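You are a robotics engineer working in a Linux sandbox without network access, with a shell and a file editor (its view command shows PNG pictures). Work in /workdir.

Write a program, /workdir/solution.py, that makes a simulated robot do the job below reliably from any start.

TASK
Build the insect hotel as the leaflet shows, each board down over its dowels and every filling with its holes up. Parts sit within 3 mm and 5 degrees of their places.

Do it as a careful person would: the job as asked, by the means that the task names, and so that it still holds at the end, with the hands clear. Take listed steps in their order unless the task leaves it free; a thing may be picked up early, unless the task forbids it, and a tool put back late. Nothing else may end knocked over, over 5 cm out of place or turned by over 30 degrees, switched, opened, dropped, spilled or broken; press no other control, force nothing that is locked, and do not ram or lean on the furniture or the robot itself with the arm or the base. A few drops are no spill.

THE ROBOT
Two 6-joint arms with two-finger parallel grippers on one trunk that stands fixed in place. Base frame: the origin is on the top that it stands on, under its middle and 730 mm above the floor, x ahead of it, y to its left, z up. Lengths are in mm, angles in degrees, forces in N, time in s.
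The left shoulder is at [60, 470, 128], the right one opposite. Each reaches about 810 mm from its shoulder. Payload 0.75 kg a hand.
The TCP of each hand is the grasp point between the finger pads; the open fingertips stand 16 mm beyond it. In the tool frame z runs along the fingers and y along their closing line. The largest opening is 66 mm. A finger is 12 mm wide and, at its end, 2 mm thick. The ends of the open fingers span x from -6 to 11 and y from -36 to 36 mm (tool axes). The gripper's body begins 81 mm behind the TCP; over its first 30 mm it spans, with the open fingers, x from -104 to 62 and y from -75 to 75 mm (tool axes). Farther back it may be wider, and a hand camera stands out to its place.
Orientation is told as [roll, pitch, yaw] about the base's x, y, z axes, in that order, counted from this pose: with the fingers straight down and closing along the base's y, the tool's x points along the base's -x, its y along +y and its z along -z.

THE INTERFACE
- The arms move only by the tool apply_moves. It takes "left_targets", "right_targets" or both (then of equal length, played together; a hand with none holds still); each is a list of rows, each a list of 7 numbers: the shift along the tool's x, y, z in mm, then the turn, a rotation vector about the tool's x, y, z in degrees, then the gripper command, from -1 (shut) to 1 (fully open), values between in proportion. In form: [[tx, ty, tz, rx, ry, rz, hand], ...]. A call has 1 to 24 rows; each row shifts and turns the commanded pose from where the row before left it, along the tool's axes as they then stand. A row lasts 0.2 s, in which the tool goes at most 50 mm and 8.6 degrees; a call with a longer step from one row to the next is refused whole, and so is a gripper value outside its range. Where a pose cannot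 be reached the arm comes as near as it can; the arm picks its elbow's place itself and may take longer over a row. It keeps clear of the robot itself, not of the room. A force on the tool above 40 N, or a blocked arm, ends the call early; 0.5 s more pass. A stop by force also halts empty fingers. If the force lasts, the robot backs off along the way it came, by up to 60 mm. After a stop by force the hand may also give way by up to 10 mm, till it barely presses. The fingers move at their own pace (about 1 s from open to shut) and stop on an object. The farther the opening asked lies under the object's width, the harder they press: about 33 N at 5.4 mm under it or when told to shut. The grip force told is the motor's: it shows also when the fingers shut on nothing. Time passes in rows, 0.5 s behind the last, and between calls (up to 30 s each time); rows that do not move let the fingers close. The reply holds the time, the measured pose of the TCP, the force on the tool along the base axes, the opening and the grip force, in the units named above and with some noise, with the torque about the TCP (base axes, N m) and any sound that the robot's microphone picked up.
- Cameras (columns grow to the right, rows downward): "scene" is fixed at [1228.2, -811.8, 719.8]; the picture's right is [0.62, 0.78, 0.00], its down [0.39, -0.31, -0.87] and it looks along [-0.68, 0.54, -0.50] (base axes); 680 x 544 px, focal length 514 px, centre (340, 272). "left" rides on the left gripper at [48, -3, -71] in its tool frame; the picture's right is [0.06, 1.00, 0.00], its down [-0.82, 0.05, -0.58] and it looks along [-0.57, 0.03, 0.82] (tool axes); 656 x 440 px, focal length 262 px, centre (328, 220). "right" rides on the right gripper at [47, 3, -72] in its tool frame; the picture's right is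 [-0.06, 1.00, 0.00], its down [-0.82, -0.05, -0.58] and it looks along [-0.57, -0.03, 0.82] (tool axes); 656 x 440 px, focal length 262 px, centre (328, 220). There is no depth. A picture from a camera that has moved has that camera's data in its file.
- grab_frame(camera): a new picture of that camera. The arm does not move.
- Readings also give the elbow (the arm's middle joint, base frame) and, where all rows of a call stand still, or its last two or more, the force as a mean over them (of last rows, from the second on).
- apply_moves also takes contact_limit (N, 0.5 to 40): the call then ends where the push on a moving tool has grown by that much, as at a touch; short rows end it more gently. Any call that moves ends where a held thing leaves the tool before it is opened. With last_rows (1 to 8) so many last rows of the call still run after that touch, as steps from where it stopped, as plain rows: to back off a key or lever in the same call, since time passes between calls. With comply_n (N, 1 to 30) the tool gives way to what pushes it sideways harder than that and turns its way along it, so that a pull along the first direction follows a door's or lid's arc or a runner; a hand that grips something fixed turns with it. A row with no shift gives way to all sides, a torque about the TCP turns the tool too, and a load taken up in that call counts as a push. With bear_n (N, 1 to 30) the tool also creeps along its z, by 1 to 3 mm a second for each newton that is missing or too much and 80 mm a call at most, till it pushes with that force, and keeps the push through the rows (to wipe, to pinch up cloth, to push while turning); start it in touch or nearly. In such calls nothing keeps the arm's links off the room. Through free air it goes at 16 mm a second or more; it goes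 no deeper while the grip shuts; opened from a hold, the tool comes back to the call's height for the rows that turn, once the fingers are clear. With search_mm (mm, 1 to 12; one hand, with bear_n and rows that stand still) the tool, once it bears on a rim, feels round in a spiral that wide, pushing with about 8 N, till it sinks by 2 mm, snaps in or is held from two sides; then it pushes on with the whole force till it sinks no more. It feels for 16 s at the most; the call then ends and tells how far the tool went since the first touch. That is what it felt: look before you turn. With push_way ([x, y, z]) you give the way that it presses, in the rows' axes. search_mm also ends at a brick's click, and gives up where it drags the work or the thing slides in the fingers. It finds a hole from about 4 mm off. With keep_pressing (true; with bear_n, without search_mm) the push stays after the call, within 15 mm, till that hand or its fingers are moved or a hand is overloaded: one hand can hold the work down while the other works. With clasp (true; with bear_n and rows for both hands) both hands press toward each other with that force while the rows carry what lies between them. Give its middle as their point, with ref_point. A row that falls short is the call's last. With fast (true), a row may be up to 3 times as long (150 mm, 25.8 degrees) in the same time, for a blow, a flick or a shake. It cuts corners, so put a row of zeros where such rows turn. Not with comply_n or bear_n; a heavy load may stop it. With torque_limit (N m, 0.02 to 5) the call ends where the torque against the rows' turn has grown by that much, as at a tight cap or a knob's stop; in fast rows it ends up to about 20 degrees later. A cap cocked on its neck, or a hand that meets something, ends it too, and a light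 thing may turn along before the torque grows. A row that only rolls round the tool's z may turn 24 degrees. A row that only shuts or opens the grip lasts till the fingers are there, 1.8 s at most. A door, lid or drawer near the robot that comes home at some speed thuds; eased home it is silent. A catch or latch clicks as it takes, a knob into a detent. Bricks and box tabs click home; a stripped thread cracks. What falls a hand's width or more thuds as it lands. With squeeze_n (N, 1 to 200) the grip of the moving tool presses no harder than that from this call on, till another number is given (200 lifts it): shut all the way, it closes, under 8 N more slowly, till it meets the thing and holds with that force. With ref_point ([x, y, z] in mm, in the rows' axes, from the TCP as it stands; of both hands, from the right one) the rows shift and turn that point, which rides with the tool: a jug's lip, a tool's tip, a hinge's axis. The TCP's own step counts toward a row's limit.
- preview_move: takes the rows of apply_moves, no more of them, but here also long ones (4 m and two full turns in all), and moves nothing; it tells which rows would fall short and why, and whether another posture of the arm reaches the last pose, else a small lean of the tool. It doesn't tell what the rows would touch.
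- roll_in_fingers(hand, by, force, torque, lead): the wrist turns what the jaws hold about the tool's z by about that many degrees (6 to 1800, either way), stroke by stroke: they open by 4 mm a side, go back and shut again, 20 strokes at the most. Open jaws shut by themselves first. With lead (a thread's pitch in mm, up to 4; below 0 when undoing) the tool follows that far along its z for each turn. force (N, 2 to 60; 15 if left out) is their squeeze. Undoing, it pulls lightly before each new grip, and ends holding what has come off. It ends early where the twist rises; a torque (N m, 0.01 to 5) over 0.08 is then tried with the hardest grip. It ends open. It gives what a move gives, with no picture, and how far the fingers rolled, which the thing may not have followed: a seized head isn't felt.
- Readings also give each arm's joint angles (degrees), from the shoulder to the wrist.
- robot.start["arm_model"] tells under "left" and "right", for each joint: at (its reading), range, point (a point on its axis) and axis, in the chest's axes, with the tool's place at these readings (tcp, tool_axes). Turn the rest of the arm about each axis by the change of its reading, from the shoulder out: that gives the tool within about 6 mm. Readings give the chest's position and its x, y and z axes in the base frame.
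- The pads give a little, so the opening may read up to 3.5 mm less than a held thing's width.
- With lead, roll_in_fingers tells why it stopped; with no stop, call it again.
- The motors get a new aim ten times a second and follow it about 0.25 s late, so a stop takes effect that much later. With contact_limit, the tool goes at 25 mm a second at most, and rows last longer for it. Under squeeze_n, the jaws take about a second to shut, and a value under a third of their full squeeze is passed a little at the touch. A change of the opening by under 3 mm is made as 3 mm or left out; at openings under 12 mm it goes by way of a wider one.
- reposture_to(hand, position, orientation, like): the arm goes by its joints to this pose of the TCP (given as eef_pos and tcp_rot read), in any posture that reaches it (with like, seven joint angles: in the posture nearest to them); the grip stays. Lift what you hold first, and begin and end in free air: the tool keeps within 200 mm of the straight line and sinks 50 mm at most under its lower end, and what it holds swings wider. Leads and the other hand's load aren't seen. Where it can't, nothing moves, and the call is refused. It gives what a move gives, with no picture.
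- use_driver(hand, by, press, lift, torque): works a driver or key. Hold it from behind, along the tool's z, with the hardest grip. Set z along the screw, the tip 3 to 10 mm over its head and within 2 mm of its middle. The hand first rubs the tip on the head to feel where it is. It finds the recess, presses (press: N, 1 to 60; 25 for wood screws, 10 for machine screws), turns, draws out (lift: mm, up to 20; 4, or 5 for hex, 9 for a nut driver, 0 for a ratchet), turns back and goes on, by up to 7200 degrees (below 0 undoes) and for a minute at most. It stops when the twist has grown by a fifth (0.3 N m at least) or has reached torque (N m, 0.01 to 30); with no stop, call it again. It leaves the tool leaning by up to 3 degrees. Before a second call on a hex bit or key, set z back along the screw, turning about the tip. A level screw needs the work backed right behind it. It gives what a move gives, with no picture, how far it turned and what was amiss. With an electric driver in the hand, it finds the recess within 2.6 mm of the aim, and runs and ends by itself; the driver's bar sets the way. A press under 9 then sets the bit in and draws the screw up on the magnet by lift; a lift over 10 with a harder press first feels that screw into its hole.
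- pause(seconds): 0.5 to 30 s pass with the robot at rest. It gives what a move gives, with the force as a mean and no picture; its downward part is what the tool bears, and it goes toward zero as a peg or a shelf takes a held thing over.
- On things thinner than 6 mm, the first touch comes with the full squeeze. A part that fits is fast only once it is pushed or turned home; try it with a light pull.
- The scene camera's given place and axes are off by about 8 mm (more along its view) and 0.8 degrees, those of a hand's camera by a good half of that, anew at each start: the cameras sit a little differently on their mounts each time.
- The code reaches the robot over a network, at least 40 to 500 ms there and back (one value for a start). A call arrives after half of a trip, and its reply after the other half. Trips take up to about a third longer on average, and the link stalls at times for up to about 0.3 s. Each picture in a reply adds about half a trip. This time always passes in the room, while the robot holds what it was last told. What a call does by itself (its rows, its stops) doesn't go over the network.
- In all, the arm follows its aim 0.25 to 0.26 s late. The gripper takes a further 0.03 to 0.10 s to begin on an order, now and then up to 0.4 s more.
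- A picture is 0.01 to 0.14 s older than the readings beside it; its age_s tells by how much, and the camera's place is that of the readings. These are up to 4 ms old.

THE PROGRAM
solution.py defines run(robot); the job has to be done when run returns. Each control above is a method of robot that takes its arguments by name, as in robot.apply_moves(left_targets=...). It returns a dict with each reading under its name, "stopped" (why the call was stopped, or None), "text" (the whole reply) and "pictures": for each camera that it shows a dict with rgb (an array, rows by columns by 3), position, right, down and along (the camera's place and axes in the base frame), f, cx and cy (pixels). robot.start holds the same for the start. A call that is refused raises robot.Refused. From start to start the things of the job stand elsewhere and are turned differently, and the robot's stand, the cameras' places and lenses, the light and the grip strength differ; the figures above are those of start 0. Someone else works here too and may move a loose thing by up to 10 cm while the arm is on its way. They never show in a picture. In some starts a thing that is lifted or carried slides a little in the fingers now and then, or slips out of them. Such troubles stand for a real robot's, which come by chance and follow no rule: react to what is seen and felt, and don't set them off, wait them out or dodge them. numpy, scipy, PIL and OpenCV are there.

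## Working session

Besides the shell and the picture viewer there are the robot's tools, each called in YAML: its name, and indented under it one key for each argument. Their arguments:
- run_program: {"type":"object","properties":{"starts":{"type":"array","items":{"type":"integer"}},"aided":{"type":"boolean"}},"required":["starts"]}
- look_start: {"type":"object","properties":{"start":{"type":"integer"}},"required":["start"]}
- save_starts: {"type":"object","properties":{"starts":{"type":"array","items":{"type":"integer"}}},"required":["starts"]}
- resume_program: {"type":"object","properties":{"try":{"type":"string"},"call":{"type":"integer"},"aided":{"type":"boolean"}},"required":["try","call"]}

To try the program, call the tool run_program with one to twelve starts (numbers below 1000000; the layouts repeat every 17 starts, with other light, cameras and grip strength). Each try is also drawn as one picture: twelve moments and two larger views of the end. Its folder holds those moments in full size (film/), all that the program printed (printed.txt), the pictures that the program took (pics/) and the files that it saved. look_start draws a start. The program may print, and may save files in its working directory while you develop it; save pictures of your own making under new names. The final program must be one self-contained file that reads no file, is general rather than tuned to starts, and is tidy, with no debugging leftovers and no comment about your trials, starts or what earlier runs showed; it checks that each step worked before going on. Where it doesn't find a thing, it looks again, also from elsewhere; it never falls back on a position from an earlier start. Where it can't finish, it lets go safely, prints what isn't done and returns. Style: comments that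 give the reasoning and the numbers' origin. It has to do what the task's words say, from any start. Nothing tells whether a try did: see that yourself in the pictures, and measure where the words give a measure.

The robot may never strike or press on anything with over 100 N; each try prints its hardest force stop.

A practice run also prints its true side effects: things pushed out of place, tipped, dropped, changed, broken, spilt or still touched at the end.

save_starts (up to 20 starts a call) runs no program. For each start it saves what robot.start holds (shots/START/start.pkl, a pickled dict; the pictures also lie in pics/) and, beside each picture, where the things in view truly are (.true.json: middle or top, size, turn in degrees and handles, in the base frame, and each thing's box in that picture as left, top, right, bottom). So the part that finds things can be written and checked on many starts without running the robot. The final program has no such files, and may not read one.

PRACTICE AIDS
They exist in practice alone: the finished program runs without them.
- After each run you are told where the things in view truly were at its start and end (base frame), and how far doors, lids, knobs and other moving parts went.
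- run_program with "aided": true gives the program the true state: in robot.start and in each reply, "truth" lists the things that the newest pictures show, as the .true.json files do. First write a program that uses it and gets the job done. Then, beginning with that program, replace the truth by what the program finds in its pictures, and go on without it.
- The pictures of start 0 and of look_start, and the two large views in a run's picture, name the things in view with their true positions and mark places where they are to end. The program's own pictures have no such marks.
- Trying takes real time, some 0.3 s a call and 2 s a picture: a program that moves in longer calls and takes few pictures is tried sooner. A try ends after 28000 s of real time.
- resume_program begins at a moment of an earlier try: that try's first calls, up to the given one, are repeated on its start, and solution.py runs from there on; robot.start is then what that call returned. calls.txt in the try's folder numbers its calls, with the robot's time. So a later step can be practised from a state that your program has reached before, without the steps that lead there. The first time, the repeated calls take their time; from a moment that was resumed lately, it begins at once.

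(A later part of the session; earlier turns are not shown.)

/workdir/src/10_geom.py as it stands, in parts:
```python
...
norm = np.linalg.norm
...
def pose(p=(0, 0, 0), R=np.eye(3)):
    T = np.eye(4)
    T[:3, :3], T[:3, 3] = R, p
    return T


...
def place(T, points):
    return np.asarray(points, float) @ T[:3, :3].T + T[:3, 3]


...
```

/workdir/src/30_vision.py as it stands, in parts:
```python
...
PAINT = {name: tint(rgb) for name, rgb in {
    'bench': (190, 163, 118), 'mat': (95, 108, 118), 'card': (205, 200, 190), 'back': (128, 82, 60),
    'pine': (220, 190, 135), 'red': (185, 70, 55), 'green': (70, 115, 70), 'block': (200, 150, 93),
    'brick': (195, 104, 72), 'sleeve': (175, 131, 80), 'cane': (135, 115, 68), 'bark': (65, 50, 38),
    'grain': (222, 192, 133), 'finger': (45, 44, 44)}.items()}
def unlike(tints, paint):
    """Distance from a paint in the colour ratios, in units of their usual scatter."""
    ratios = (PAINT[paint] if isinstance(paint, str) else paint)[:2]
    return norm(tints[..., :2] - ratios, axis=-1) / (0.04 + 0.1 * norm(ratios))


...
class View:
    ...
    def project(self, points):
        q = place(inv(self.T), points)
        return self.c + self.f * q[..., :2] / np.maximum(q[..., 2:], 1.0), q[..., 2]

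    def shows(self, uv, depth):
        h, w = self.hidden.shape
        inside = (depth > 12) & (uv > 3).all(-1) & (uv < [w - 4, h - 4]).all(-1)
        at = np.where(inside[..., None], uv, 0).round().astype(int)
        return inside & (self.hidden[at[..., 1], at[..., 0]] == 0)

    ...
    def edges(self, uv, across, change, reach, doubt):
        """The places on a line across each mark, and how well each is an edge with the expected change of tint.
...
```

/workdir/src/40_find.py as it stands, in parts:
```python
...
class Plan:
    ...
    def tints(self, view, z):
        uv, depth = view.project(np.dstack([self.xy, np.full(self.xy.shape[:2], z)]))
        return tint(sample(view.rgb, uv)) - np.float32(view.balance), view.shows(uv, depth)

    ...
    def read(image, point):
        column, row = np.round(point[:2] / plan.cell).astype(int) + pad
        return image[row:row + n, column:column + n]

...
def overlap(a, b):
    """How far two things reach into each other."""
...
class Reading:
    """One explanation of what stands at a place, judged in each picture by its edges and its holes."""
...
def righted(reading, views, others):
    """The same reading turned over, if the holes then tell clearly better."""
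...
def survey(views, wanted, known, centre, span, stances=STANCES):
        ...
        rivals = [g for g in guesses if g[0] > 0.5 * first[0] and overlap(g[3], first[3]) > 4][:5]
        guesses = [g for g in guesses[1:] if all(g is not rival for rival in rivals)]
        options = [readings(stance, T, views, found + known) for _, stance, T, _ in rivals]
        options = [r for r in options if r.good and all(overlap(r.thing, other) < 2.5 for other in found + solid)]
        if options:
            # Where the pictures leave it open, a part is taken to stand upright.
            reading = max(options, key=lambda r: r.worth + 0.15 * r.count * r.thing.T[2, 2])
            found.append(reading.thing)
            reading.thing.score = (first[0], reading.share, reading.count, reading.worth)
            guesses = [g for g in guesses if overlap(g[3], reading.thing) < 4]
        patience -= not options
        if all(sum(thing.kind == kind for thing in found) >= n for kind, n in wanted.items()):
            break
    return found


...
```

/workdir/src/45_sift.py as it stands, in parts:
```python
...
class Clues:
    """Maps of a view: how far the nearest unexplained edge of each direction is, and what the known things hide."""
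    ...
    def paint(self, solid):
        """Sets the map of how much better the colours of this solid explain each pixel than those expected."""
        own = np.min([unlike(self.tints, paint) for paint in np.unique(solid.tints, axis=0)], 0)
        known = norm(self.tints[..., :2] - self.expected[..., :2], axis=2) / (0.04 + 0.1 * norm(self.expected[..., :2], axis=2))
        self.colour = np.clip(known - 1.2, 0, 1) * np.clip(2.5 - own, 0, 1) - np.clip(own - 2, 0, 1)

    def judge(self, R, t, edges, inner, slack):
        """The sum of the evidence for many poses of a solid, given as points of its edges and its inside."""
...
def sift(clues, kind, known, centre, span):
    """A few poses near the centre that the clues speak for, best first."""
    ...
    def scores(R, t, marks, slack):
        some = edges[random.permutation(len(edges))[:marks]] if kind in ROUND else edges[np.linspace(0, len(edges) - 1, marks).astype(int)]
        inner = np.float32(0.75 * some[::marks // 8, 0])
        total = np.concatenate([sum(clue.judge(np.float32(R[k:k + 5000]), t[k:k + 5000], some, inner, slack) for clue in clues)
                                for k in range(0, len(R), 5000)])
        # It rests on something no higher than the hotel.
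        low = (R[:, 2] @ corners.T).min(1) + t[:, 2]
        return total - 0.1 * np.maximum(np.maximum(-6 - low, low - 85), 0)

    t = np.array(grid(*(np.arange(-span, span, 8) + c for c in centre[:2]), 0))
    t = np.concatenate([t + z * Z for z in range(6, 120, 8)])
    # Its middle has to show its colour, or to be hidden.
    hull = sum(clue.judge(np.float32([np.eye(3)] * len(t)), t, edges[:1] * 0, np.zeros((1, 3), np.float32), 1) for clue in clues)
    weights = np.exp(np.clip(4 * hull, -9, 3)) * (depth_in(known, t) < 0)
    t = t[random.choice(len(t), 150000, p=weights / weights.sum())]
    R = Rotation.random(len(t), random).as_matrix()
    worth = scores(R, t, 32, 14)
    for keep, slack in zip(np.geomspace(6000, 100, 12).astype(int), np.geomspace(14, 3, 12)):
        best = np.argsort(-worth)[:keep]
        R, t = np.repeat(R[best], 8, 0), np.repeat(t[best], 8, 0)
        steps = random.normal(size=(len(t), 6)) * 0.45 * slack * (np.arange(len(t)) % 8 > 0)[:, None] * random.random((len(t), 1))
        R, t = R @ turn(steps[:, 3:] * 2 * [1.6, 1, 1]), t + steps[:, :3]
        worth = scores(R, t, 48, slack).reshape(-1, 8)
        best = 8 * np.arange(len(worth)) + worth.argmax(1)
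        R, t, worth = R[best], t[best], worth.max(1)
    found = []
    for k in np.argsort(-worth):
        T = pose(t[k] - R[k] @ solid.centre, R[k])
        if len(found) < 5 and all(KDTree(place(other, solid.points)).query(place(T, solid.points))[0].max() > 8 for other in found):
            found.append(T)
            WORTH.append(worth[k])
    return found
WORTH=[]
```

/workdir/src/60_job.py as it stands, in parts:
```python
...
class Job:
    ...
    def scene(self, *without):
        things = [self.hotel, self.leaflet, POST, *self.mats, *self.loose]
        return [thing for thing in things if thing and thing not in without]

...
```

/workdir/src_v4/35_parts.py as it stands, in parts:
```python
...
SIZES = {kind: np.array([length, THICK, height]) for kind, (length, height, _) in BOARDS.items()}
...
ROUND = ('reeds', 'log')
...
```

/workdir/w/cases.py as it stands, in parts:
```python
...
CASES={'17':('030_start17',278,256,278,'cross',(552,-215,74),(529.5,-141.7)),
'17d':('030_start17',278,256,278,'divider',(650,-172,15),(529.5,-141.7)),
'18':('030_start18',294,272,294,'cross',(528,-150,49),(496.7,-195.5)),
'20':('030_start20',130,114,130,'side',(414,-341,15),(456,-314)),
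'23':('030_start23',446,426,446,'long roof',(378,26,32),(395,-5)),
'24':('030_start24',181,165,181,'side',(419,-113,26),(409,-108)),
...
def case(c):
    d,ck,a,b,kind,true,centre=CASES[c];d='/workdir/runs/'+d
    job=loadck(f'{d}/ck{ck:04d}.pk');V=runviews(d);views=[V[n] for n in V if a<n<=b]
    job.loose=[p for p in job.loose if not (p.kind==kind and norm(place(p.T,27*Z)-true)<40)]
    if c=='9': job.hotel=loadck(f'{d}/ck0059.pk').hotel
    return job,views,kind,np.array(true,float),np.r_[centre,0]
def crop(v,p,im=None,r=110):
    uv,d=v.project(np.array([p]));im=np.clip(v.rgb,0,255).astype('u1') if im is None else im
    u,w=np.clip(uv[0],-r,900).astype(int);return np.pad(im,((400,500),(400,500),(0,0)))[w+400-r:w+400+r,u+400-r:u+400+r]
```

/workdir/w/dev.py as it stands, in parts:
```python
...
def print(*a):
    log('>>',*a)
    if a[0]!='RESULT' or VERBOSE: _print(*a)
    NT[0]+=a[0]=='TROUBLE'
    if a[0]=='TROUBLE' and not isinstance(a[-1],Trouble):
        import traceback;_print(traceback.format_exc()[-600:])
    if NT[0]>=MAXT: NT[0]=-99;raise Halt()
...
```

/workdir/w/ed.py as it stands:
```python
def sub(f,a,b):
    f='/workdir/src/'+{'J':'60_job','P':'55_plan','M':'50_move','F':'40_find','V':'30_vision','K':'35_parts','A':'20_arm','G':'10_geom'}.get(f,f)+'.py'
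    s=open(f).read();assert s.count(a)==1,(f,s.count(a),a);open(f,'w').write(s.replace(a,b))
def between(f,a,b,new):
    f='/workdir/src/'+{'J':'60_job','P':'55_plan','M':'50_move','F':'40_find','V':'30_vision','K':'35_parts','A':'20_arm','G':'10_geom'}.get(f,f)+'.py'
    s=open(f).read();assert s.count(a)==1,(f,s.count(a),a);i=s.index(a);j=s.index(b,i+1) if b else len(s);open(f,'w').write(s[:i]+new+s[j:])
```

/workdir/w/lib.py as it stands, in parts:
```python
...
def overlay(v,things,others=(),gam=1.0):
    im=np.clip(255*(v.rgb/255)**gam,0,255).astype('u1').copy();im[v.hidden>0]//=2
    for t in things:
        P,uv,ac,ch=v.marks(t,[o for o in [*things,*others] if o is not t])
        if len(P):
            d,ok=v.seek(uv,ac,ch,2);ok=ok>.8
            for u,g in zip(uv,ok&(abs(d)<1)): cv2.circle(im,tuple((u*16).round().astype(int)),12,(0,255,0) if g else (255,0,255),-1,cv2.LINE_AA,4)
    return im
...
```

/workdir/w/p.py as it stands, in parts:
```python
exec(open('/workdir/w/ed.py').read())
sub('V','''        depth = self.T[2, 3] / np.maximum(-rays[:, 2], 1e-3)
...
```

```bash
cd /workdir; sed -n 400,830p src/60_job.py
```

```text
        foot = place(start, arm.held.shape.foot)
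        corner, outward = foot[(foot @ way).argmax()], self.hotel.T[:3, :3] @ way

        def at(height, lean, twist):
            T = twisted(start, np.r_[(rim + height) * Z - 2.5 * way, lean * np.cross(Z, way)], corner)
            return twisted(T, np.r_[0, 0, 0, 0, 0, twist])

        # A little wriggling of the wrist finds the right turn for what is square.
        square = arm.held.kind in ('block', 'brick')
        wriggles = 1.5 * square * np.outer((0, 0, 0, 0, 1, 1, -1, -1, 1, 1, -1, -1, 0), np.eye(6)[5])
        for attempt, twist in enumerate(square * np.array((0, 0, 0.8, -0.8))):
            if not self.hover(arm, at(6, 3.5, twist), attempt > 0):
                break
            arm.settle(self.holding(arm, at(2, 3.5, twist)), 0.8, 3)
            arm.sink(max((arm.T - self.holding(arm, at(-3.5, 3.5, twist)))[2, 3], 1))
            path = np.array([arm.joints_for(self.holding(arm, at(-3 - 1.2 * k, 3.5 - 0.3 * k, twist)))
                             for k in (0, 0, *range(11))])
            # The hotel would slide at some 1.5 N.
            arm.follow(path - path[0] + arm.q + arm.veer(3.2 * outward) + wriggles, rest=2, tie=0, push=0.3 * outward)
            if self.aim(arm, touched=True) < rim - 8:
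                return True
            arm.relax()
        return False

    def start_in(self, arm, goal):
        """Lowers the held part past its neighbours' rims, and a board then over its dowels; tells whether it went."""
        kind, hover = arm.held.kind, arm.above(self.holding(arm, goal, 64 * Z), 22)
        # From a little further back the camera sees much more of the hotel.
        back = shifted(hover, -45 * unit(hover[:3, 0] * [-1, -1, 0]))
        arm.travel(back if arm.reaches(back) else hover, self.scene())
        self.aim(arm, anew=True)
        end = self.holding(arm, goal, let_go_height(kind) * Z)
        if not arm.reaches(end, 7) or arm.clearance(arm.joints_for(end), [self.hotel], arm.opening + 8) < -1.5:
            raise Trouble(f'the {kind} has slid too far in the fingers')
        arm.slide(arm.above(self.holding(arm, goal, 64 * Z), 14), 20, rest=0)
        aside, rim = self.entry(kind, goal)
        if kind in BETWEEN:
            passed = self.lean_in(arm, goal, rim)
        else:
            passed = not rim or self.peck(arm, shifted(goal, aside), rim + 3, 42)
        return passed and (kind not in BOARDS or self.peck(arm, goal, THICK + 3, 3))

    def insert(self, arm, goal):
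        """Puts the held part into the hotel. What won't go in is lifted out and measured afresh."""
        kind = arm.held.kind
        for _ in range(3):
            if self.start_in(arm, goal):
                break
            arm.relax()
            arm.rise(max(95 - (arm.T @ arm.held.T)[2, 3], 1))
        else:
            raise Trouble(f'the {kind} does not go in')
        lift = let_go_height(kind)
        while lift and arm.clearance(arm.joints_for(self.holding(arm, goal, (lift - 2) * Z)), [self.hotel], arm.opening + 10) > 0.5:
            lift -= 2
        # Bricks and reeds are pushed against their walls, to leave room for the next.
        corner = np.sign(goal[:3, 3] - 33 * np.sign(goal[:3, 3])) * [1, 1, 0] * (kind in ('brick', 'reeds'))
        if corner.any():
            arm.slide(self.holding(arm, goal, (lift + 12) * Z - corner), 6, tie=0)
        way = self.hotel.T[:3, :3] @ corner
        path = arm.line(arm.T, self.holding(arm, goal, (lift - 1.5) * Z), 6)
        arm.follow(path + arm.veer(1.5 * way), rest=2, tie=0, push=0.2 * way)
        self.let_go(arm)
        arm.rise(55)
        arm.gap = WIDE
        self.lost = self.middle()
        if not self.check(arm, Thing(SHAPES[kind], goal, kind), 0.5):
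            raise Trouble(f'the {kind} is not in its place')

    def side_views(self, arm, target, distance, things, angle):
        """Two views of a point, from either side so that heights tell."""
        views = []
        for swing in (angle, -angle):
            T = arm.vantage(target, distance, things, swing, 18)
            if T is not None:
                arm.travel(T, things)
                views.append(arm.look())
        return views

    def look_into(self, arm, point, distance, hiding, angle=55):
        """Side views of a point of the hotel, posed in its frame."""
        others = [Thing(part.shape, self.hotel.T @ part.T) for part in hiding]
        views = self.side_views(arm, place(self.hotel.T, point), distance, self.scene() + others, angle)
        for view in views:
            self.track(view, [Thing(part.shape, self.hotel.T @ part.T) for part in hiding])
            view.T = inv(self.hotel.T) @ view.T
        return views

    def measure(self, part, views):
        """Fits a part that is in the hotel; gives the fit, how far the part stands proud, and where it does."""
        rest = Thing(hotel_shape([other for other in self.built if other is not part]), np.eye(4))
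        fit = refit(Thing(BUILT_IN[part.kind], part.T, part.kind), views, [rest], (1.5, 1.5, 5, 1, 1, 1.5), 2,
                    0.4 * bool(BUILT_IN[part.kind].solids))
        top = place(fit.T, SHAPES[part.kind].foot * 0.6 + SIZES[part.kind][2] * Z)
        proud = top[:, 2] - THICK - SIZES[part.kind][2]
        return fit, proud.max(), place(self.hotel.T, top[proud > proud.max() - 1.5].mean(0))

    def check(self, arm, part, share):
        """Tells whether at least this share of a part shows in its place; if so, sees that it sits and counts it as built."""
        for push in (5, 12, 20, None):
            for distance, angle in ((170, 55), (135, 25)):
                fit, proud, point = self.measure(part, self.look_into(arm, place(part.T, 50 * Z), distance, [part], angle))
                off = (place(fit.T, 35 * Z) - place(part.T, 35 * Z)) * [1, 1, 0]
                print('RESULT', part.kind, offset(part.T, fit.T), proud, fit.share)
                if fit.share > share + 0.05 and fit.count > 20 and norm(off) < 6:
                    break
            if fit.share < share or fit.count < 20:
                return False
            astray = part.kind == 'log' and abs(off[0]) > 1.8 and push
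            if proud < 2 and norm(off) < 6 and not astray:
                break
            if push is None or norm(off) > 6:
                self.loose.append(Thing(part.shape, self.hotel.T @ fit.T, part.kind))
                raise Trouble(f'the {part.kind} does not sit')
            if proud < 2:
                self.centre_log(arm, Thing(part.shape, self.hotel.T @ fit.T), off)
            else:
                self.poke(arm, point + 10 * Z, -10 * Z, push)
        if part.kind not in BOARDS:
            part.T = flat(*place(fit.T, 40 * Z)[:2], bearing(fit.T[:, 0]), THICK)
        self.built.append(part)
        self.todo.pop(0)
        self.hotel.shape, self.lost = hotel_shape(self.built), None
        return True

    def pointing(self, arm, point):
        """A tool pose in which the shut fingertips are at this point and the hand is clear of the hotel."""
        options = [(swing, tilt) for swing in range(-90, 91, 30) for tilt in range(0, 50, 5)]
        poses = np.array([tool(point, arm.heading(point) + swing, tilt) for swing, tilt in options])
        costs = arm.strain(poses) + arm.strain(shifted(poses, 30 * Z)) + abs(np.array(options)) @ (0.05, 0.2)
        for n in np.flatnonzero(np.isfinite(costs)):
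            costs[n] += 20 * max(4 - arm.clearance(arm.joints_for(poses[n]), self.scene(), 0), 0)
        return poses[costs.argmin()]

    def poke(self, arm, point, step, force):
        """Comes down to a point with the shut fingers, and from there pushes by a step and with a force."""
        T, arm.gap = self.pointing(arm, point), 0
        arm.travel(shifted(T, 30 * Z), self.scene())
        arm.slide(shifted(T, 3 * Z), 8)
        arm.settle(T, 1, 2)
        path = arm.line(arm.T, shifted(T, step * [0, 0, 1]), 5) + arm.veer(step)
        arm.follow(path, rest=4, tie=0, push=force * unit(step))
        arm.relax()
        arm.rise(50)
        arm.gap = WIDE

    def centre_log(self, arm, log, off):
        """Pushes the log out of one of the gable's two sharp corners, where alone it can be over 3 mm off."""
        corner = self.hotel.T[:3, :3] @ unit((np.sign(off[0]), -0.41, 0))
        point = place(log.T, 44 * Z) + 39 * corner
        gap = -depth_in([log], place(self.pointing(arm, point), hand_points(0))).max()
        self.poke(arm, point, -(gap + norm(off)) * corner, 0.3)

    def inspect(self):
        """Looks the finished hotel over and presses down what has come up; tells whether all sits."""
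        self.use(self.worker())
        views = self.look_into(self.arm, MIDDLE + 50 * Z, 200, [])
        for part in self.built:
            fit, proud, point = self.measure(part, views)
            print('RESULT', 'final', part.kind, offset(part.T, fit.T), proud, fit.share)
            if fit.share > 0.6 and proud > 2.5:
                self.poke(self.arm, point + 10 * Z, -10 * Z, 12)
                return False
        return True

    # --- Dragging ---

    def drag(self, thing, path, handles):
        """Drags a thing along as much of a path as one grip allows; tells whether that was all of it."""
        holds, widths, costs = map(np.array, zip(*handles))
        costs = costs + self.jitter(len(costs))
        options, best = [], (np.inf,)
        for arm in (self.left, self.right):
            strain = arm.strain(path[:, None] @ holds, -1)
            for h, length in enumerate(np.isfinite(strain).cumprod(0).sum(0)):
                if length > 1:
                    options.append((costs[h] + strain[:length, h].max() - 30 * length, length, h, arm))
        for cost, length, h, arm in sorted(options, key=lambda option: option[0])[:150]:
            for clear in range(length + 1) if cost < best[0] else ():
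                if clear == length or arm.clearance(arm.joints_for(path[clear] @ holds[h]), self.scene(thing), 30) < 10:
                    if clear > 1:
                        best = min(best, (cost + 30 * (length - clear), clear, h, arm), key=lambda option: option[0])
                    break
        if len(best) == 1:
            raise Trouble(f'the {thing.kind} has no handle within reach')
        _, length, h, arm = best
        self.seize(arm, thing, holds[h], widths[h])
        hold, lead, opening = inv(thing.T) @ arm.T, np.zeros(6), arm.opening
        # The arm is soft, so it is led further by what it lags; it bears down a little, so as to lift nothing.
        for first in [*range(1, length, 2), length - 1]:
            poses = [shifted(T, (thing.T - path[0])[2, 3] * Z - Z) @ hold for T in path[first:min(first + 2, length)]]
            arm.follow([arm.joints_for(twisted(T, lead)) for T in poses], tie=0)
            lag = twist_to(arm.T, poses[-1])
            lead = np.clip(lead + 0.6 * lag * [1, 1, 0, 0, 0, 1], -30, 30)
            # A thing that twists in the fingers changes their opening; it is then taken anew.
            if abs(arm.opening - opening) > 1.2 or norm(lag[:2]) > 25:
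                length = 0
                break
        end = arm.T @ inv(hold)
        thing.T = flat(*end[:2, 3], bearing(end[:, 0]), thing.T[2, 3])
        self.let_go(arm)
        arm.rise(70)
        self.locate(thing)
        return length == len(path)

    def route(self, thing, bound, exact=None):
        """The path to the pose that costs least, the way there included; None if it does not pay to move.

        bound gives a least cost for many poses at once, and exact the true cost of one.
        """
        others = self.scene(thing)
        if thing is self.hotel and self.leaflet_home is not None:
            others.append(Thing(LEAFLET, self.leaflet_home))
        outline, centre = (BASE_OUTLINE, MIDDLE) if thing is self.hotel else (np.array(FOOTPRINT), np.array([-95, 0, 0]))
        # Two round dowels carry little torque, so turning is left till there is a wall to hold.
        turning = 14 if self.built else 350
        poses, costs, before = Floor(place(thing.T, centre), self.bench, others, 45).routes(thing.T, outline, turning)
        ends = np.isfinite(costs)
        here = np.flatnonzero(ends & (before < 0))[0]
        totals = np.full(len(costs), np.inf)
        totals[ends] = costs[ends] + bound(poses[ends])
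        best = (costs[here] + exact(poses[here]) if exact else totals[here]) - 120, here
        for _ in range(25):
            end = totals.argmin()
            if totals[end] >= best[0] - 30:
                break
            best = min(best, (costs[end] + exact(poses[end]) if exact else totals[end], end))
            totals[norm(place(poses[end], outline[0].tolist() + [0]) - poses[:, :3] @ np.r_[outline[0], 0, 1], axis=1)
                   + norm(poses[:, :3, 3] - poses[end, :3, 3], axis=1) < 45] = np.inf
        path = [best[1]]
        while before[path[-1]] >= 0:
            path.append(before[path[-1]])
        if len(path) == 1:
            return None
        # The grid's steps are smoothed by a running mean.
        steps = np.c_[poses[path[::-1], :2] @ np.r_[centre, 1], np.unwrap(bearing(poses[path[::-1], :, 0].T), period=360)]
        steps[1:-1] = (steps[:-2] + steps[1:-1] + steps[2:]) / 3
        return np.array([flat(*step, thing.T[2, 3]) @ pose(-centre) for step in steps])

    def hotel_route(self, arm):
        """Where to drag the hotel so that this arm can put in as many as may be of the next parts."""
        numbers = [n for n in self.todo if (n < len(WALLS)) == (self.todo[0] < len(WALLS))]
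        shoulder = SHOULDER[arm.side] * [1, 1, 0]

        def total(costs):
            stuck = np.maximum.accumulate(np.isinf(costs))
            return np.where(stuck, 250, 4 * costs).sum(0) + 5000 * stuck[0]

        def farther(poses):
            """A drag ends up to 12 mm short."""
            poses = poses.copy()
            poses[..., :3, 3] += 12 * unit(poses[..., :3, 3] - shoulder)
            return poses

        def bound(poses):
            # Only the distance from the shoulder and the turn against that direction matter.
            away = poses[:, :3, 3] - shoulder
            polar = np.c_[norm(away, axis=1) / 8, wrap(bearing(poses[:, :, 0].T) - bearing(away.T)) / 7.5].round()
            _, first, index = np.unique(polar, axis=0, return_index=True, return_inverse=True)
            costs = []
            for n in numbers:
                kind, goal = GOALS[n]
                fit = fitting_grips(n)
                strain = put_strain(arm, kind, farther(poses[first])[:, None] @ goal @ GRIPS[kind].T[fit])
                costs.append((strain + GRIPS[kind].cost[fit]).min(1))
            return total(np.array(costs))[index.ravel()]

        def exact(T):
            T, things = farther(T), self.scene(self.hotel)
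            return total(np.array([(put_costs(arm, n, T, things) + GRIPS[GOALS[n][0]].cost).min() for n in numbers]))

        return self.route(self.hotel, bound, exact)

    def bring_hotel(self):
        path = self.hotel_route(self.worker())
        return path is None or self.drag(self.hotel, path, hotel_handles(self.built))

    def leaflet_route(self):
        """Where to push the leaflet if it stands in the way of the left upper arm, which lies low when it reaches far."""
        shoulder = SHOULDER['left'][:2]
        ways = unit([point[:2] - shoulder for point in [self.places[2]] + [part.T[:3, 3] for part in self.loose]])
        arm = np.concatenate([shoulder + reach * ways for reach in range(100, 341, 40)])
        edge = np.array([np.r_[y * Y + 300 * LEAN, 1] for y in range(-210, 211, 35)])

        def room(poses):
            return KDTree(arm).query(np.swapaxes(poses[..., :2, :] @ edge.T, -1, -2))[0].min(-1)

        if room(self.leaflet.T) < 60:
            return self.route(self.leaflet, lambda poses: 30 * np.maximum(95 - room(poses), 0))
        return None

    def clear_leaflet(self):
        path = self.leaflet_route()
        if path is not None:
            self.leaflet_home = self.leaflet.T if self.leaflet_home is None else self.leaflet_home
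            self.drag(self.leaflet, path, leaflet_handles())
        return path is None

    def return_leaflet(self):
        def astray(poses):
            corners = np.c_[FOOTPRINT, np.zeros(4), np.ones(4)].T
            return norm((poses - self.leaflet_home)[..., :2, :] @ corners, axis=-2).max(-1)

        if self.leaflet_home is None or astray(self.leaflet.T) < 28:
            self.leaflet_home = None
            return True
        path = self.route(self.leaflet, lambda poses: 30 * astray(poses))
        if path is None:
            raise Trouble('the way back is barred for the leaflet')
        self.drag(self.leaflet, path, leaflet_handles())
        return False

    # --- The steps ---

    def jitter(self, count):
        """After a failure the costs are shaken, so that the next try goes another way."""
        return np.random.default_rng(self.failures).uniform(0, 8 * self.failures, count)

    def worker(self):
        """The boards stand on the robot's right, the fillings on its left."""
        return self.right if len(self.built) < len(WALLS) else self.left

    def next_move(self, arm):
        n = self.todo[0]
        kind, goal = GOALS[n]
        at_goal = put_costs(arm, n, self.hotel.T, self.scene(self.hotel))
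        at_goal += self.jitter(len(at_goal))
        parts = [part for part in self.loose if part.kind == kind]
        # One that is stuck in the hotel has to come out before another goes in.
        stuck = [part for part in parts if depth_in([self.hotel], [part.T[:3, 3] * [1, 1, 0] + 6 * Z])[0] > 0]
        moves = [Planner(arm, part, self.hotel.T @ goal, at_goal, self.spots(arm, part), self.scene(part)).first_move()
                 for part in stuck or parts]
        return min(filter(None, moves), key=lambda move: move.cost, default=None)

    def advance(self):
        """Makes one move towards the next goal; tells whether its part is built in."""
        kind, arm = GOALS[self.todo[0]][0], self.worker()
        if kind not in BOARDS:
            # Of like fillings the farthest comes first.
            like = [n for n in self.todo if GOALS[n][0] == kind]
            self.todo[:len(like)] = sorted(like, key=lambda n: -norm((self.hotel.T @ GOALS[n][1])[:3, 3] - SHOULDER[arm.side]))
        if self.lost is not None and norm((self.lost - self.middle())[:2]) < 150:
            # What has slipped out of the fingers over the hotel may have fallen into its place.
            self.use(arm)
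            if self.check(arm, Thing(SHAPES[kind], GOALS[self.todo[0]][1], kind), 0.62):
                return True
        if self.lost is not None:
            self.search(self.lost, SIZES)
            self.lost = None
        if not any(part.kind == kind for part in self.loose):
            self.find(kind)
        move = self.next_move(arm)
        if not move:
            self.bring_hotel()
            move = self.next_move(arm)
        if not move:
            raise Trouble(f'the {kind} cannot be brought to its place')
        self.take(arm, move.part, move.grip, move.skew)
        if move.last:
            self.insert(arm, inv(self.hotel.T) @ move.T)
        else:
            self.set_down(arm, move.T)
        return move.last

    def lay_aside(self, arm):
        """Puts the held part down at a free spot, upright if that can be done."""
        rests = [flat(*spot[:2], yaw, spot[2]) @ rest for spot in self.spots(arm, arm.held) for stance in STANCES
                 if stance.kind == arm.held.kind for rest in stance.rests for yaw in range(0, 360, 15)]
        holds = np.reshape(rests, (-1, 4, 4)) @ inv(arm.held.T)
        costs = arm.strain(holds, -3) + 100 * (1 - np.reshape(rests, (-1, 4, 4))[:, 2, 2])
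        for n in np.argsort(costs)[:np.isfinite(costs).sum()]:
            if arm.clearance(arm.joints_for(holds[n]), self.scene()) > 5:
                return self.set_down(arm, rests[n])
        raise Trouble('there is nowhere to put the part down')

    def recover(self):
        """Gets the hand free and empty, and looks where the hotel is."""
        arm = self.arm
        if arm.held and arm.opening < abs(arm.held.T[1, :3]) @ SIZES[arm.held.kind] / 2:
            arm.held, self.lost = None, arm.T[:3, 3]
        if not arm.held and arm.gap == 0:
            self.let_go(arm)
        arm.rise(max(190 - arm.T[2, 3], 1))
        if arm.held:
            self.lay_aside(arm)
        arm.gap = WIDE
        if self.places:
            self.locate(self.hotel)

    def persist(self, step):
        """Repeats a step till it tells that it is done; after trouble, from a clean state."""
        self.failures, trouble = 0, None
        for _ in range(14):
            try:
                if trouble:
                    self.recover()
                trouble = None
                if step():
                    return
            except (Trouble, ValueError) as error:      # the latter where a fit has nothing to go by
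                print('TROUBLE', len(self.built), error)
                self.failures, trouble = self.failures + 1, error
        raise trouble or Trouble('the step does not come to an end')

    def build(self):
        if self.bench is None:
            self.persist(self.prepare)
            self.persist(self.explore)
        while len(self.built) < len(GOALS):
            if len(self.built) == len(WALLS):
                self.persist(self.clear_leaflet)
            if len(self.built) in (0, 1, len(WALLS)):
                self.persist(self.bring_hotel)
            self.persist(self.advance)
        self.persist(self.inspect)

    def finish(self):
        """Frees the hands, puts the leaflet back and parks the arms; gives what could not be done."""
        faults = []
        steps = [self.recover] * bool(self.arm.held or self.arm.gap == 0) + [lambda: self.persist(self.return_leaflet)]
        for step in steps + [lambda: self.park(self.left), lambda: self.park(self.right)]:
            try:
                step()
            except Trouble as error:
                faults.append(error)
        return faults
```

```bash
cd /workdir; cat w/dev.py; echo ------; cat w/e5.py; echo ------; cat w/e6.py; echo ------; cat w/mk.sh; echo -----; cat w/d1.py; echo -----; cat w/cases.py; echo ----; cat w/lib.py; cat w/ed.py
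```

```text
# ===== dev harness =====
import pickle,sys,types,os,time
np.set_printoptions(suppress=True,precision=1,linewidth=190)
_m=types.ModuleType(__name__);_m.__dict__.update(globals());sys.modules[__name__]=_m
LOG=None
def log(*a):
    global LOG
    if LOG is None: LOG=open('log.txt','w',buffering=1)
    _print(f'[{Spy.n} {Spy.t:.0f}s]',*a,file=LOG)
_print=print
NT=[0]
def print(*a):
    log('>>',*a)
    if a[0]!='RESULT' or VERBOSE: _print(*a)
    NT[0]+=a[0]=='TROUBLE'
    if a[0]=='TROUBLE' and not isinstance(a[-1],Trouble):
        import traceback;_print(traceback.format_exc()[-600:])
    if NT[0]>=MAXT: NT[0]=-99;raise Halt()
class Halt(Exception): pass
VERBOSE=False
class Spy:
    n=0;t=0;last=None;said=set()
    def __init__(s,r): s.r=r;s.start=r.start;s.Refused=r.Refused
    def __getattr__(s,name):
        def f(**k):
            Spy.last=r=getattr(s.r,name)(**k);Spy.n+=1;Spy.t=r.get('clock',Spy.t)
            extra=[l for l in r['text'].split('\n') if not l.startswith(('left_','right_','clock','chest','taken')) and 'joints allow' not in l and l not in Spy.said];Spy.said.update(l for l in extra if 'hardest' in l)
            if r.get('stopped') or extra: log('TEXT',r.get('stopped'),extra)
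            return r
        return f
    def __reduce__(s): return (int,())
_m.Spy=Spy
def overlay(v,things,others=()):
    im=np.clip(v.rgb,0,255).astype('u1').copy()
    for t in things:
        P,uv,ac,ch=v.marks(t,[o for o in [*things,*others] if o is not t],True)
        if len(P):
            d,ok=v.seek(uv,ac,ch,2,0.4);ok=ok>.8
            for u,g in zip(uv,ok&(abs(d)<1)): cv2.circle(im,tuple((u*16).round().astype(int)),12,(0,255,0) if g else (255,0,255),-1,cv2.LINE_AA,4)
    return im
_refit=refit;_k=[0]
def refit(thing,views,others,spread,*a,**k):
    f=_refit(thing,views,others,spread,*a,**k);_k[0]+=1;name=f'{Spy.n:04d}_{_k[0]%10}'
    log('fit',name,thing.kind,offset(thing.T,f.T),f.count,round(f.share,2))
    os.makedirs('ov',exist_ok=True);cv2.imwrite(f'ov/{name}.jpg',overlay(views[-1],[Thing(thing.shape,f.T,thing.kind)],[o for o in others if o is not thing])[...,::-1])
    return f
_follow=Arm.follow
def follow(s,path,*a,**k):
    r=_follow(s,path,*a,**k);log(s.side[0],sys._getframe(1).f_code.co_name,len(path),s.T[:3,3].round(),'err',twist_to(s.pose_at(path[-1]),s.T),'dq',(100*(s.q-path[-1])).round().astype(int),'F',s.force,'op',s.opening,r or '');return r
Arm.follow=follow
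SHOTS=[]
_view=Arm.view
def _snap(s,_o=Arm.snap):
    r=_o(s);SHOTS.append((Spy.n,s.side,r[1].copy(),r[2],s.pose_at(r[1]),s.mount.copy(),s.balance.copy()));pickle.dump(SHOTS,open('shots.pk','wb'));return r
Arm.snap=_snap
_sink=Arm.sink
def sink(s,depth,*a):
    T=s.T;r=_sink(s,depth,*a);log(s.side[0],'sink',round(depth,1),r,twist_to(T,s.T),'F',s.force);return r
Arm.sink=sink
_grip=Arm.grip
def grip(s,gap,**k): _grip(s,gap,**k);log(s.side[0],'grip',round(gap,1),s.opening)
Arm.grip=grip
_persist=Job.persist
def persist(s,step):
    log('STEP',step.__name__,len(s.built));_persist(s,step);save(s)
    if step.__name__=='explore': _print('found',len(s.loose),dict(s.missing(SIZES)),len(s.mats))
    if len(s.built)>=globals().get('UPTO',99): raise Trouble('UPTO')
Job.persist=persist
_take=Job.take
def take(s,arm,part,g,k):
    G=GRIPS[part.kind];log('TAKE',part.kind,part.T[:3,3],part.T[:3,2],'grip',g,place(G.T[g],TIP),'way',(part.T@G.T[g])[:3,2],'skew',SKEWS[k],'fam',G.family[g]);_take(s,arm,part,g,k)
Job.take=take
_aim=Job.aim
def aim(s,arm,*a,**k):
    r=_aim(s,arm,*a,**k);kind,goal=GOALS[s.todo[0]];P=inv(s.hotel.T)@arm.T@arm.held.T
    log('AIM foot',P[:3,3]-goal[:3,3],'up',np.degrees(P[:2,2]),'yaw',round(wrap(bearing(P[:,0])-bearing(goal[:,0]),90),1),'max',round(r,1));return r
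Job.aim=aim
def save(job):
    pickle.dump(job,open(f'ck{Spy.n:04d}.pk','wb'));log('CHECKPOINT',Spy.n)
def start(robot):
    spy=Spy(robot);_m.__dict__.update(globals());sys.modules[__name__]=_m
    if robot.start.get('clock',9)<0.1 and len(robot.start.get('pictures',{}))==3: return Job(spy),True
    job=pickle.load(open(RESUME,'rb'));job.robot=job.left.robot=job.right.robot=spy;Spy.n=int(RESUME[-7:-3])
    if not hasattr(job,'todo'): job.todo=list(range(len(job.built),18))
    return job,False
if not hasattr(Thing,'faint'): Thing.faint=False
------
def run(robot):
    job,new=start(robot);t0=time.process_time()
    try:
        if not new: job.leaflet.shape=LEAFLET
        job.build()
    except Trouble as e: _print('FAILED',e)
    except Halt: _print('HALT',len(job.built));return
    try: _print('END',len(job.built),job.finish(),'calls',Spy.n,'cpu',round(time.process_time()-t0))
    except Halt: _print('HALT in finish')
------
# drop test: lets the held part fall at a random moment of its way
import zlib
DROP=dict(left=None,done=set(),rng=None,job=None)
_send=Arm.send
def send(s,aims,**k):
    if s.held and DROP['left'] is not None and sys._getframe(2).f_code.co_name!='rise':
        if len(aims)>DROP['left']:
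            n=DROP['left'];DROP['left']=None
            if n: _send(s,aims[:n],**k)
            s.gap=min(WIDE,s.opening+12);_send(s,(list(aims[n:])+[aims[-1]]*3)[:3],**k);s.gap=0;_send(s,[s.aim])
            s.way,s.aim=np.zeros(6),s.q.copy();log('DROPPED',s.held.kind,s.T[:3,3]);_print('dropped',s.held.kind,s.T[:3,3].round(),Spy.n)
            raise Trouble('dropped')
        DROP['left']-=len(aims)
    return _send(s,aims,**k)
Arm.send=send
_take2=Job.take
def take2(s,arm,part,g,k):
    DROP['left']=None;_take2(s,arm,part,g,k);n=len(s.built)
    rng=np.random.default_rng(int(abs(s.places[2][0])*1000)+n)
    if n not in DROP['done'] and rng.random()<PDROP: DROP['left']=int(rng.integers(0,42))
    DROP['done'].add(n)
Job.take=take2
_recover=Job.recover
def recover(s):
    save(s)
    if s.failures>=6: raise Halt()
    _recover(s)
Job.recover=recover
_search=Job.search
def search(s,*a,**k):
    n=Spy.n;_search(s,*a,**k);log('SEARCHED',n,a[0],dict(s.missing(SIZES)));save(s)
    if 'truth' in Spy.last: log('TRUTH',[(t['name'][6:],t['centre'],t.get('tilt')) for t in Spy.last['truth'] if t.get('tilt',0)>5])
    DROP['n']=DROP.get('n',0)+1 if DROP.get('b')==len(s.built) else 0;DROP['b']=len(s.built)
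    if DROP['n']>=4: raise Halt()
Job.search=search
PDROP=0.6
def run(robot):
    job,new=start(robot);t0=time.process_time()
    try:
        if not new: job.leaflet.shape=LEAFLET
        job.build()
    except Trouble as e: _print('FAILED',e)
    except Halt: _print('HALT',len(job.built));return
    try: _print('END',len(job.built),job.finish(),'calls',Spy.n,'cpu',round(time.process_time()-t0))
    except Halt: _print('HALT in finish')
------
#!/bin/bash
# mk.sh experiment.py [checkpoint] [upto]
cd /workdir; cat src/*.py w/dev.py $1 > solution.py; echo "RESUME='/workdir/$2';UPTO=${3:-99};MAXT=${4:-2}" >> solution.py; python3 -m py_compile solution.py && echo ok
-----
exec(open('/workdir/w/cases.py').read())
rows=[]
for c in sys.argv[1:] or CASES:
    job,views,kind,true,centre=case(c);known=job.scene()
    t0=time.time();clues=[Clues(v,known) for v in views];t1=time.time();WORTH.clear()
    F=sift(clues,kind,known,centre,160);print(c,kind,round(t1-t0),round(time.time()-t1))
    for T,w in zip(F,WORTH):
        r=Reading(kind,T,views,known);print('   ',round(w,2),place(T,SIZES[kind][2]/2*Z)-true,place(r.thing.T,SIZES[kind][2]/2*Z)-true,round(np.degrees(np.arccos(r.thing.T[2,2]))),r.count,round(r.share,2),r.whole,r.holes)
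    vs=[(v,k) for v,k in zip(views,clues) if v.shows(*v.project(true[None]))[0]]
    def ed(v,k):
        im=np.clip(v.rgb,0,255).astype('u1').copy();im[(k.far<0).any(0)]//=2;im[(k.far==0).any(0)]=(0,0,255);return im
    rows.append(np.hstack([crop(v,true,overlay(v,[Thing(SHAPES[kind],F[0])],known)) for v,k in (vs*7)[1:3]]+[crop(v,true,ed(v,k)) for v,k in (vs*7)[1:3]]))
rows+=[rows[0]*0]*(len(rows)%2)
cv2.imwrite('w/v.png',np.vstack([np.hstack(rows[i:i+2]) for i in range(0,len(rows),2)])[...,::-1])
-----
exec(open('/workdir/w/lib.py').read())
CASES={'17':('030_start17',278,256,278,'cross',(552,-215,74),(529.5,-141.7)),
'17d':('030_start17',278,256,278,'divider',(650,-172,15),(529.5,-141.7)),
'18':('030_start18',294,272,294,'cross',(528,-150,49),(496.7,-195.5)),
'20':('030_start20',130,114,130,'side',(414,-341,15),(456,-314)),
'23':('030_start23',446,426,446,'long roof',(378,26,32),(395,-5)),
'24':('030_start24',181,165,181,'side',(419,-113,26),(409,-108)),
'25':('030_start25',151,129,151,'side',(360,-2,26),(403,-65)),
'27':('030_start27',204,184,204,'side',(526,-96,27),(560,-131)),
'9':('029_start9',174,125,144,'side',(315,-436,66),(288,-440))}
def case(c):
    d,ck,a,b,kind,true,centre=CASES[c];d='/workdir/runs/'+d
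    job=loadck(f'{d}/ck{ck:04d}.pk');V=runviews(d);views=[V[n] for n in V if a<n<=b]
    job.loose=[p for p in job.loose if not (p.kind==kind and norm(place(p.T,27*Z)-true)<40)]
    if c=='9': job.hotel=loadck(f'{d}/ck0059.pk').hotel
    return job,views,kind,np.array(true,float),np.r_[centre,0]
def crop(v,p,im=None,r=110):
    uv,d=v.project(np.array([p]));im=np.clip(v.rgb,0,255).astype('u1') if im is None else im
    u,w=np.clip(uv[0],-r,900).astype(int);return np.pad(im,((400,500),(400,500),(0,0)))[w+400-r:w+400+r,u+400-r:u+400+r]
----
import sys,pickle,glob,time; sys.path.insert(0,'/workdir/w')
for f in sorted(glob.glob('/workdir/src/*.py')): exec(compile(open(f).read(),f,'exec'))
import show
np.set_printoptions(suppress=True,precision=2,linewidth=170)
def overlay(v,things,others=(),gam=1.0):
    im=np.clip(255*(v.rgb/255)**gam,0,255).astype('u1').copy();im[v.hidden>0]//=2
    for t in things:
        P,uv,ac,ch=v.marks(t,[o for o in [*things,*others] if o is not t])
        if len(P):
            d,ok=v.seek(uv,ac,ch,2);ok=ok>.8
            for u,g in zip(uv,ok&(abs(d)<1)): cv2.circle(im,tuple((u*16).round().astype(int)),12,(0,255,0) if g else (255,0,255),-1,cv2.LINE_AA,4)
    return im
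import json,os
from PIL import Image
class Spy: pass
def loadck(p):
    import types
    class U(pickle.Unpickler):
        def find_class(s,m,n):
            return globals()[n] if n in globals() and not m.startswith(('numpy','scipy','builtins')) else super().find_class(m,n)
    return U(open(p,'rb')).load()
def runviews(d,job=None):
    S=pickle.load(open(d+'/shots.pk','rb'));P=sorted((f for f in glob.glob(d+'/pics/*.png') if 'scene' not in f and '/000_' not in f),key=lambda f:int(f.split('/')[-1].split('_')[0]))[-len(S):]
    index={r[0]:(r,f) for r,f in zip(S,P)}
    class Lazy(dict):
        def __getitem__(s,n):
            (n,side,q,op,T,mount,bal),f=index[n]
            j=json.load(open(f[:-3]+'json'));pic=dict(rgb=np.array(Image.open(f).convert('RGB')),f=j.get('f',261.7),cx=328,cy=220)
            if job: a=getattr(job,side);T=a.pose_at(q);mount=a.mount;bal=a.balance
            v=View(pic,T@mount,bal)
            for hull in FINGER_HULLS:
                for p in both_fingers(hull,op): v.hide(place(T,p))
            v.side=side;v.tool=T;v.opening=op;v.q=q;return v
        def items(s): return [(n,s[n]) for n in index]
        def values(s): return [s[n] for n in index]
    return Lazy.fromkeys(index) if False else (lambda d:(d.update(dict.fromkeys(index)),d)[1])(Lazy())
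def truth(s):
    L=json.load(open(f'/workdir/shots/{s%17}/pics/000_scene.true.json'));return L if isinstance(L,list) else L['things']
BW={'side':2,'cross':2,'divider':2,'ceiling':1,'long roof':1,'short roof':1};FW=dict(block=2,brick=2,reeds=4,log=1)
def tell(found,s):
    L=truth(s)
    for t in found:
        c=place(t.T,SIZES[t.kind][2]/2*Z);m=min(L,key=lambda l:norm(l['centre']-c));d=c-m['centre']
        print(f"  {t.kind:10s}",c.round(),'tilt',round(np.degrees(np.arccos(t.T[2,2]))),np.round(t.score,2),(m['name'],d.round().tolist(),m['tilt']) if norm(d)<30 else '-')
LAY=[0,1,2,3,4,6,7,8,9,10,11,12,13,14,15,16]
def rundir(s): return f"/workdir/runs/{'014' if s<9 else '015'}_start{s}"
def layout(s): return loadck(sorted(glob.glob(rundir(s)+'/ck*.pk'))[-1])
def topdown(job,extra=(),sc=0.36):
    im=np.full((int(900*sc),int(1150*sc),3),235,'u1');px=lambda p:(np.c_[575-p[:,1],800-p[:,0]]*sc).round().astype('i4')
    col=lambda t:tuple(int(c) for c in (lambda g:(np.exp(g+t[0]),np.exp(g),np.exp(g-t[1])))(t[2]/0.3))
    for t in [*job.mats,job.leaflet,POST,job.hotel,*job.loose]:
        if t:
          for so in t.shape.solids: h=cv2.convexHull(px(place(t.T,so.points)));cv2.fillConvexPoly(im,h,col(so.tints[np.argmax(so.planes[:,2])]));cv2.polylines(im,[h],True,(0,0,0))
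    for P,c in extra: cv2.polylines(im,[px(np.array(P))],True,c)
    for sh in SHOULDER.values(): cv2.circle(im,tuple(px(sh[None])[0]),int(100*sc),(0,0,0));cv2.circle(im,tuple(px(sh[None])[0]),int(575*sc),(150,150,255))
    return im
Thing.faint=False
_loadck=loadck
def loadck(p):
    job=_loadck(p)
    for t in [job.hotel,job.leaflet,*job.mats,*job.loose,*job.built]:
        if t and not hasattr(t.shape,'extent'): t.shape.extent=max([norm(s.points,axis=1).max() for s in t.shape.solids],default=0)
    return job
def sub(f,a,b):
    f='/workdir/src/'+{'J':'60_job','P':'55_plan','M':'50_move','F':'40_find','V':'30_vision','K':'35_parts','A':'20_arm','G':'10_geom'}.get(f,f)+'.py'
    s=open(f).read();assert s.count(a)==1,(f,s.count(a),a);open(f,'w').write(s.replace(a,b))
def between(f,a,b,new):
    f='/workdir/src/'+{'J':'60_job','P':'55_plan','M':'50_move','F':'40_find','V':'30_vision','K':'35_parts','A':'20_arm','G':'10_geom'}.get(f,f)+'.py'
    s=open(f).read();assert s.count(a)==1,(f,s.count(a),a);i=s.index(a);j=s.index(b,i+1) if b else len(s);open(f,'w').write(s[:i]+new+s[j:])
```

```bash
cd /workdir; cp -r src src_v5
cat > /tmp/e.py <<'EOF'
exec(open('/workdir/w/ed.py').read())
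S='45_sift'
sub(S,"""        known = norm(self.tints[..., :2] - self.expected[..., :2], axis=2) / (0.04 + 0.1 * norm(self.expected[..., :2], axis=2))
        self.colour = np.clip(known - 1.2, 0, 1) * np.clip(2.5 - own, 0, 1) - np.clip(own - 2, 0, 1)
""","""        self.colour = np.clip(unlike(self.tints, self.expected) - 1.2, 0, 1) * np.clip(2.5 - own, 0, 1) - np.clip(own - 2, 0, 1)
""")
sub('V',"""    ratios = (PAINT[paint] if isinstance(paint, str) else paint)[:2]
    return norm(tints[..., :2] - ratios, axis=-1) / (0.04 + 0.1 * norm(ratios))""","""    ratios = (PAINT[paint] if isinstance(paint, str) else paint)[..., :2]
    return norm(tints[..., :2] - ratios, axis=-1) / (0.04 + 0.1 * norm(ratios, axis=-1))""")
between(S,"        some = edges[random","        # It rests on","""        some = edges[random.permutation(len(edges))[:marks] if kind in ROUND else np.linspace(0, len(edges) - 1, marks, dtype=int)]
        inner, R = np.float32(0.75 * some[::marks // 8, 0]), np.float32(R)
        total = np.concatenate([sum(clue.judge(R[k:k + 5000], t[k:k + 5000], some, inner, slack) for clue in clues)
                                for k in range(0, len(R), 5000)])
""")
between(S,"    hull = sum(","    weights =","""    point = np.zeros((1, 4, 3), np.float32)
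    hull = sum(clue.judge(np.float32([np.eye(3)] * len(t)), t, point, point[0, :1], 1) for clue in clues)
""")
between(S,"        steps = random.normal","        R, t = R @ turn","""        # Of each pose's eight offspring the first stays as it is.
        steps = 0.45 * slack * random.normal(size=(len(t), 6)) * (random.random(len(t)) * (np.arange(len(t)) % 8 > 0))[:, None]
""")
between(S,"    found = []\n    for k in np.argsort",None,'''    found = []
    for k in np.argsort(-worth):
        T = pose(t[k] - R[k] @ solid.centre, R[k])
        if all(KDTree(place(other, solid.points)).query(place(T, solid.points))[0].max() > 8 for other in found):
            found.append(T)
    return found[:5]


def rummage(views, kind, known, centre):
    """A part of this kind near the centre, in any pose, or None. What only looks a little like it is set aside."""
    decoys = []
    for _ in range(2):
        clues = [Clues(view, known + decoys) for view in views]
        options = [Reading(kind, T, views, known) for T in sift(clues, kind, known + decoys, centre, 160)]
        for reading in sorted(options, key=lambda reading: -reading.worth):
            if reading.share > 0.7 and reading.count > 40 and reading.whole and all(overlap(reading.thing, o) < 4 for o in known):
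                return righted(reading, views, known).thing
        decoys.append(options[0].thing)
    return None
''')
sub('F',"            reading.thing.score = (first[0], reading.share, reading.count, reading.worth)\n","")
EOF
python3 /tmp/e.py
cat > w/d1.py <<'EOF'
exec(open('/workdir/w/cases.py').read())
rows=[]
for c in sys.argv[1:] or CASES:
    job,views,kind,true,centre=case(c);known=job.scene();t0=time.time()
    views=views[:int(os.environ.get('N',6))]
    t=rummage(views,kind,known,centre)
    if t is None: print(c,kind,'none');continue
    r=Reading(kind,t.T,views,known);print(c,kind,len(views),round(time.time()-t0),place(t.T,SIZES[kind][2]/2*Z)-true,round(np.degrees(np.arccos(t.T[2,2]))),r.count,round(r.share,2),r.holes)
    pickle.dump(t.T,open(f'/tmp/case{c}.pk','wb'))
    vs=[v for v in views if v.shows(*v.project(true[None]))[0]]
    rows.append(np.hstack([crop(v,true,overlay(v,[t],known)) for v in (vs*7)[1:4]]))
rows+=[rows[0]*0]*(len(rows)%2)
cv2.imwrite('w/v.png',np.vstack([np.hstack(rows[i:i+2]) for i in range(0,len(rows),2)])[...,::-1])
EOF
export OMP_NUM_THREADS=1 OPENBLAS_NUM_THREADS=1; python3 w/d1.py
```

```text
17 cross 6 4 [ 6.77 -1.23  0.51] 116 577 0.76 20
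17d divider 6 3 [ 5.27 -0.82  0.83] 91 539 0.81 38
18 cross 6 3 [-2.11  5.51 -0.81] 91 818 0.77 20
20 side 6 3 [-8.67  0.21  0.27] 90 601 0.88 0
23 long roof 6 3 [ 4.16  2.61 -0.91] 90 815 0.91 0
24 side 6 3 [-7.09 -2.74 -0.86] 106 634 0.86 0
25 side 6 3 [ 1.13  3.37 -0.56] 102 725 0.81 40
27 side 6 3 [ 4.17 -3.   -0.35] 109 627 0.89 0
9 side none
```

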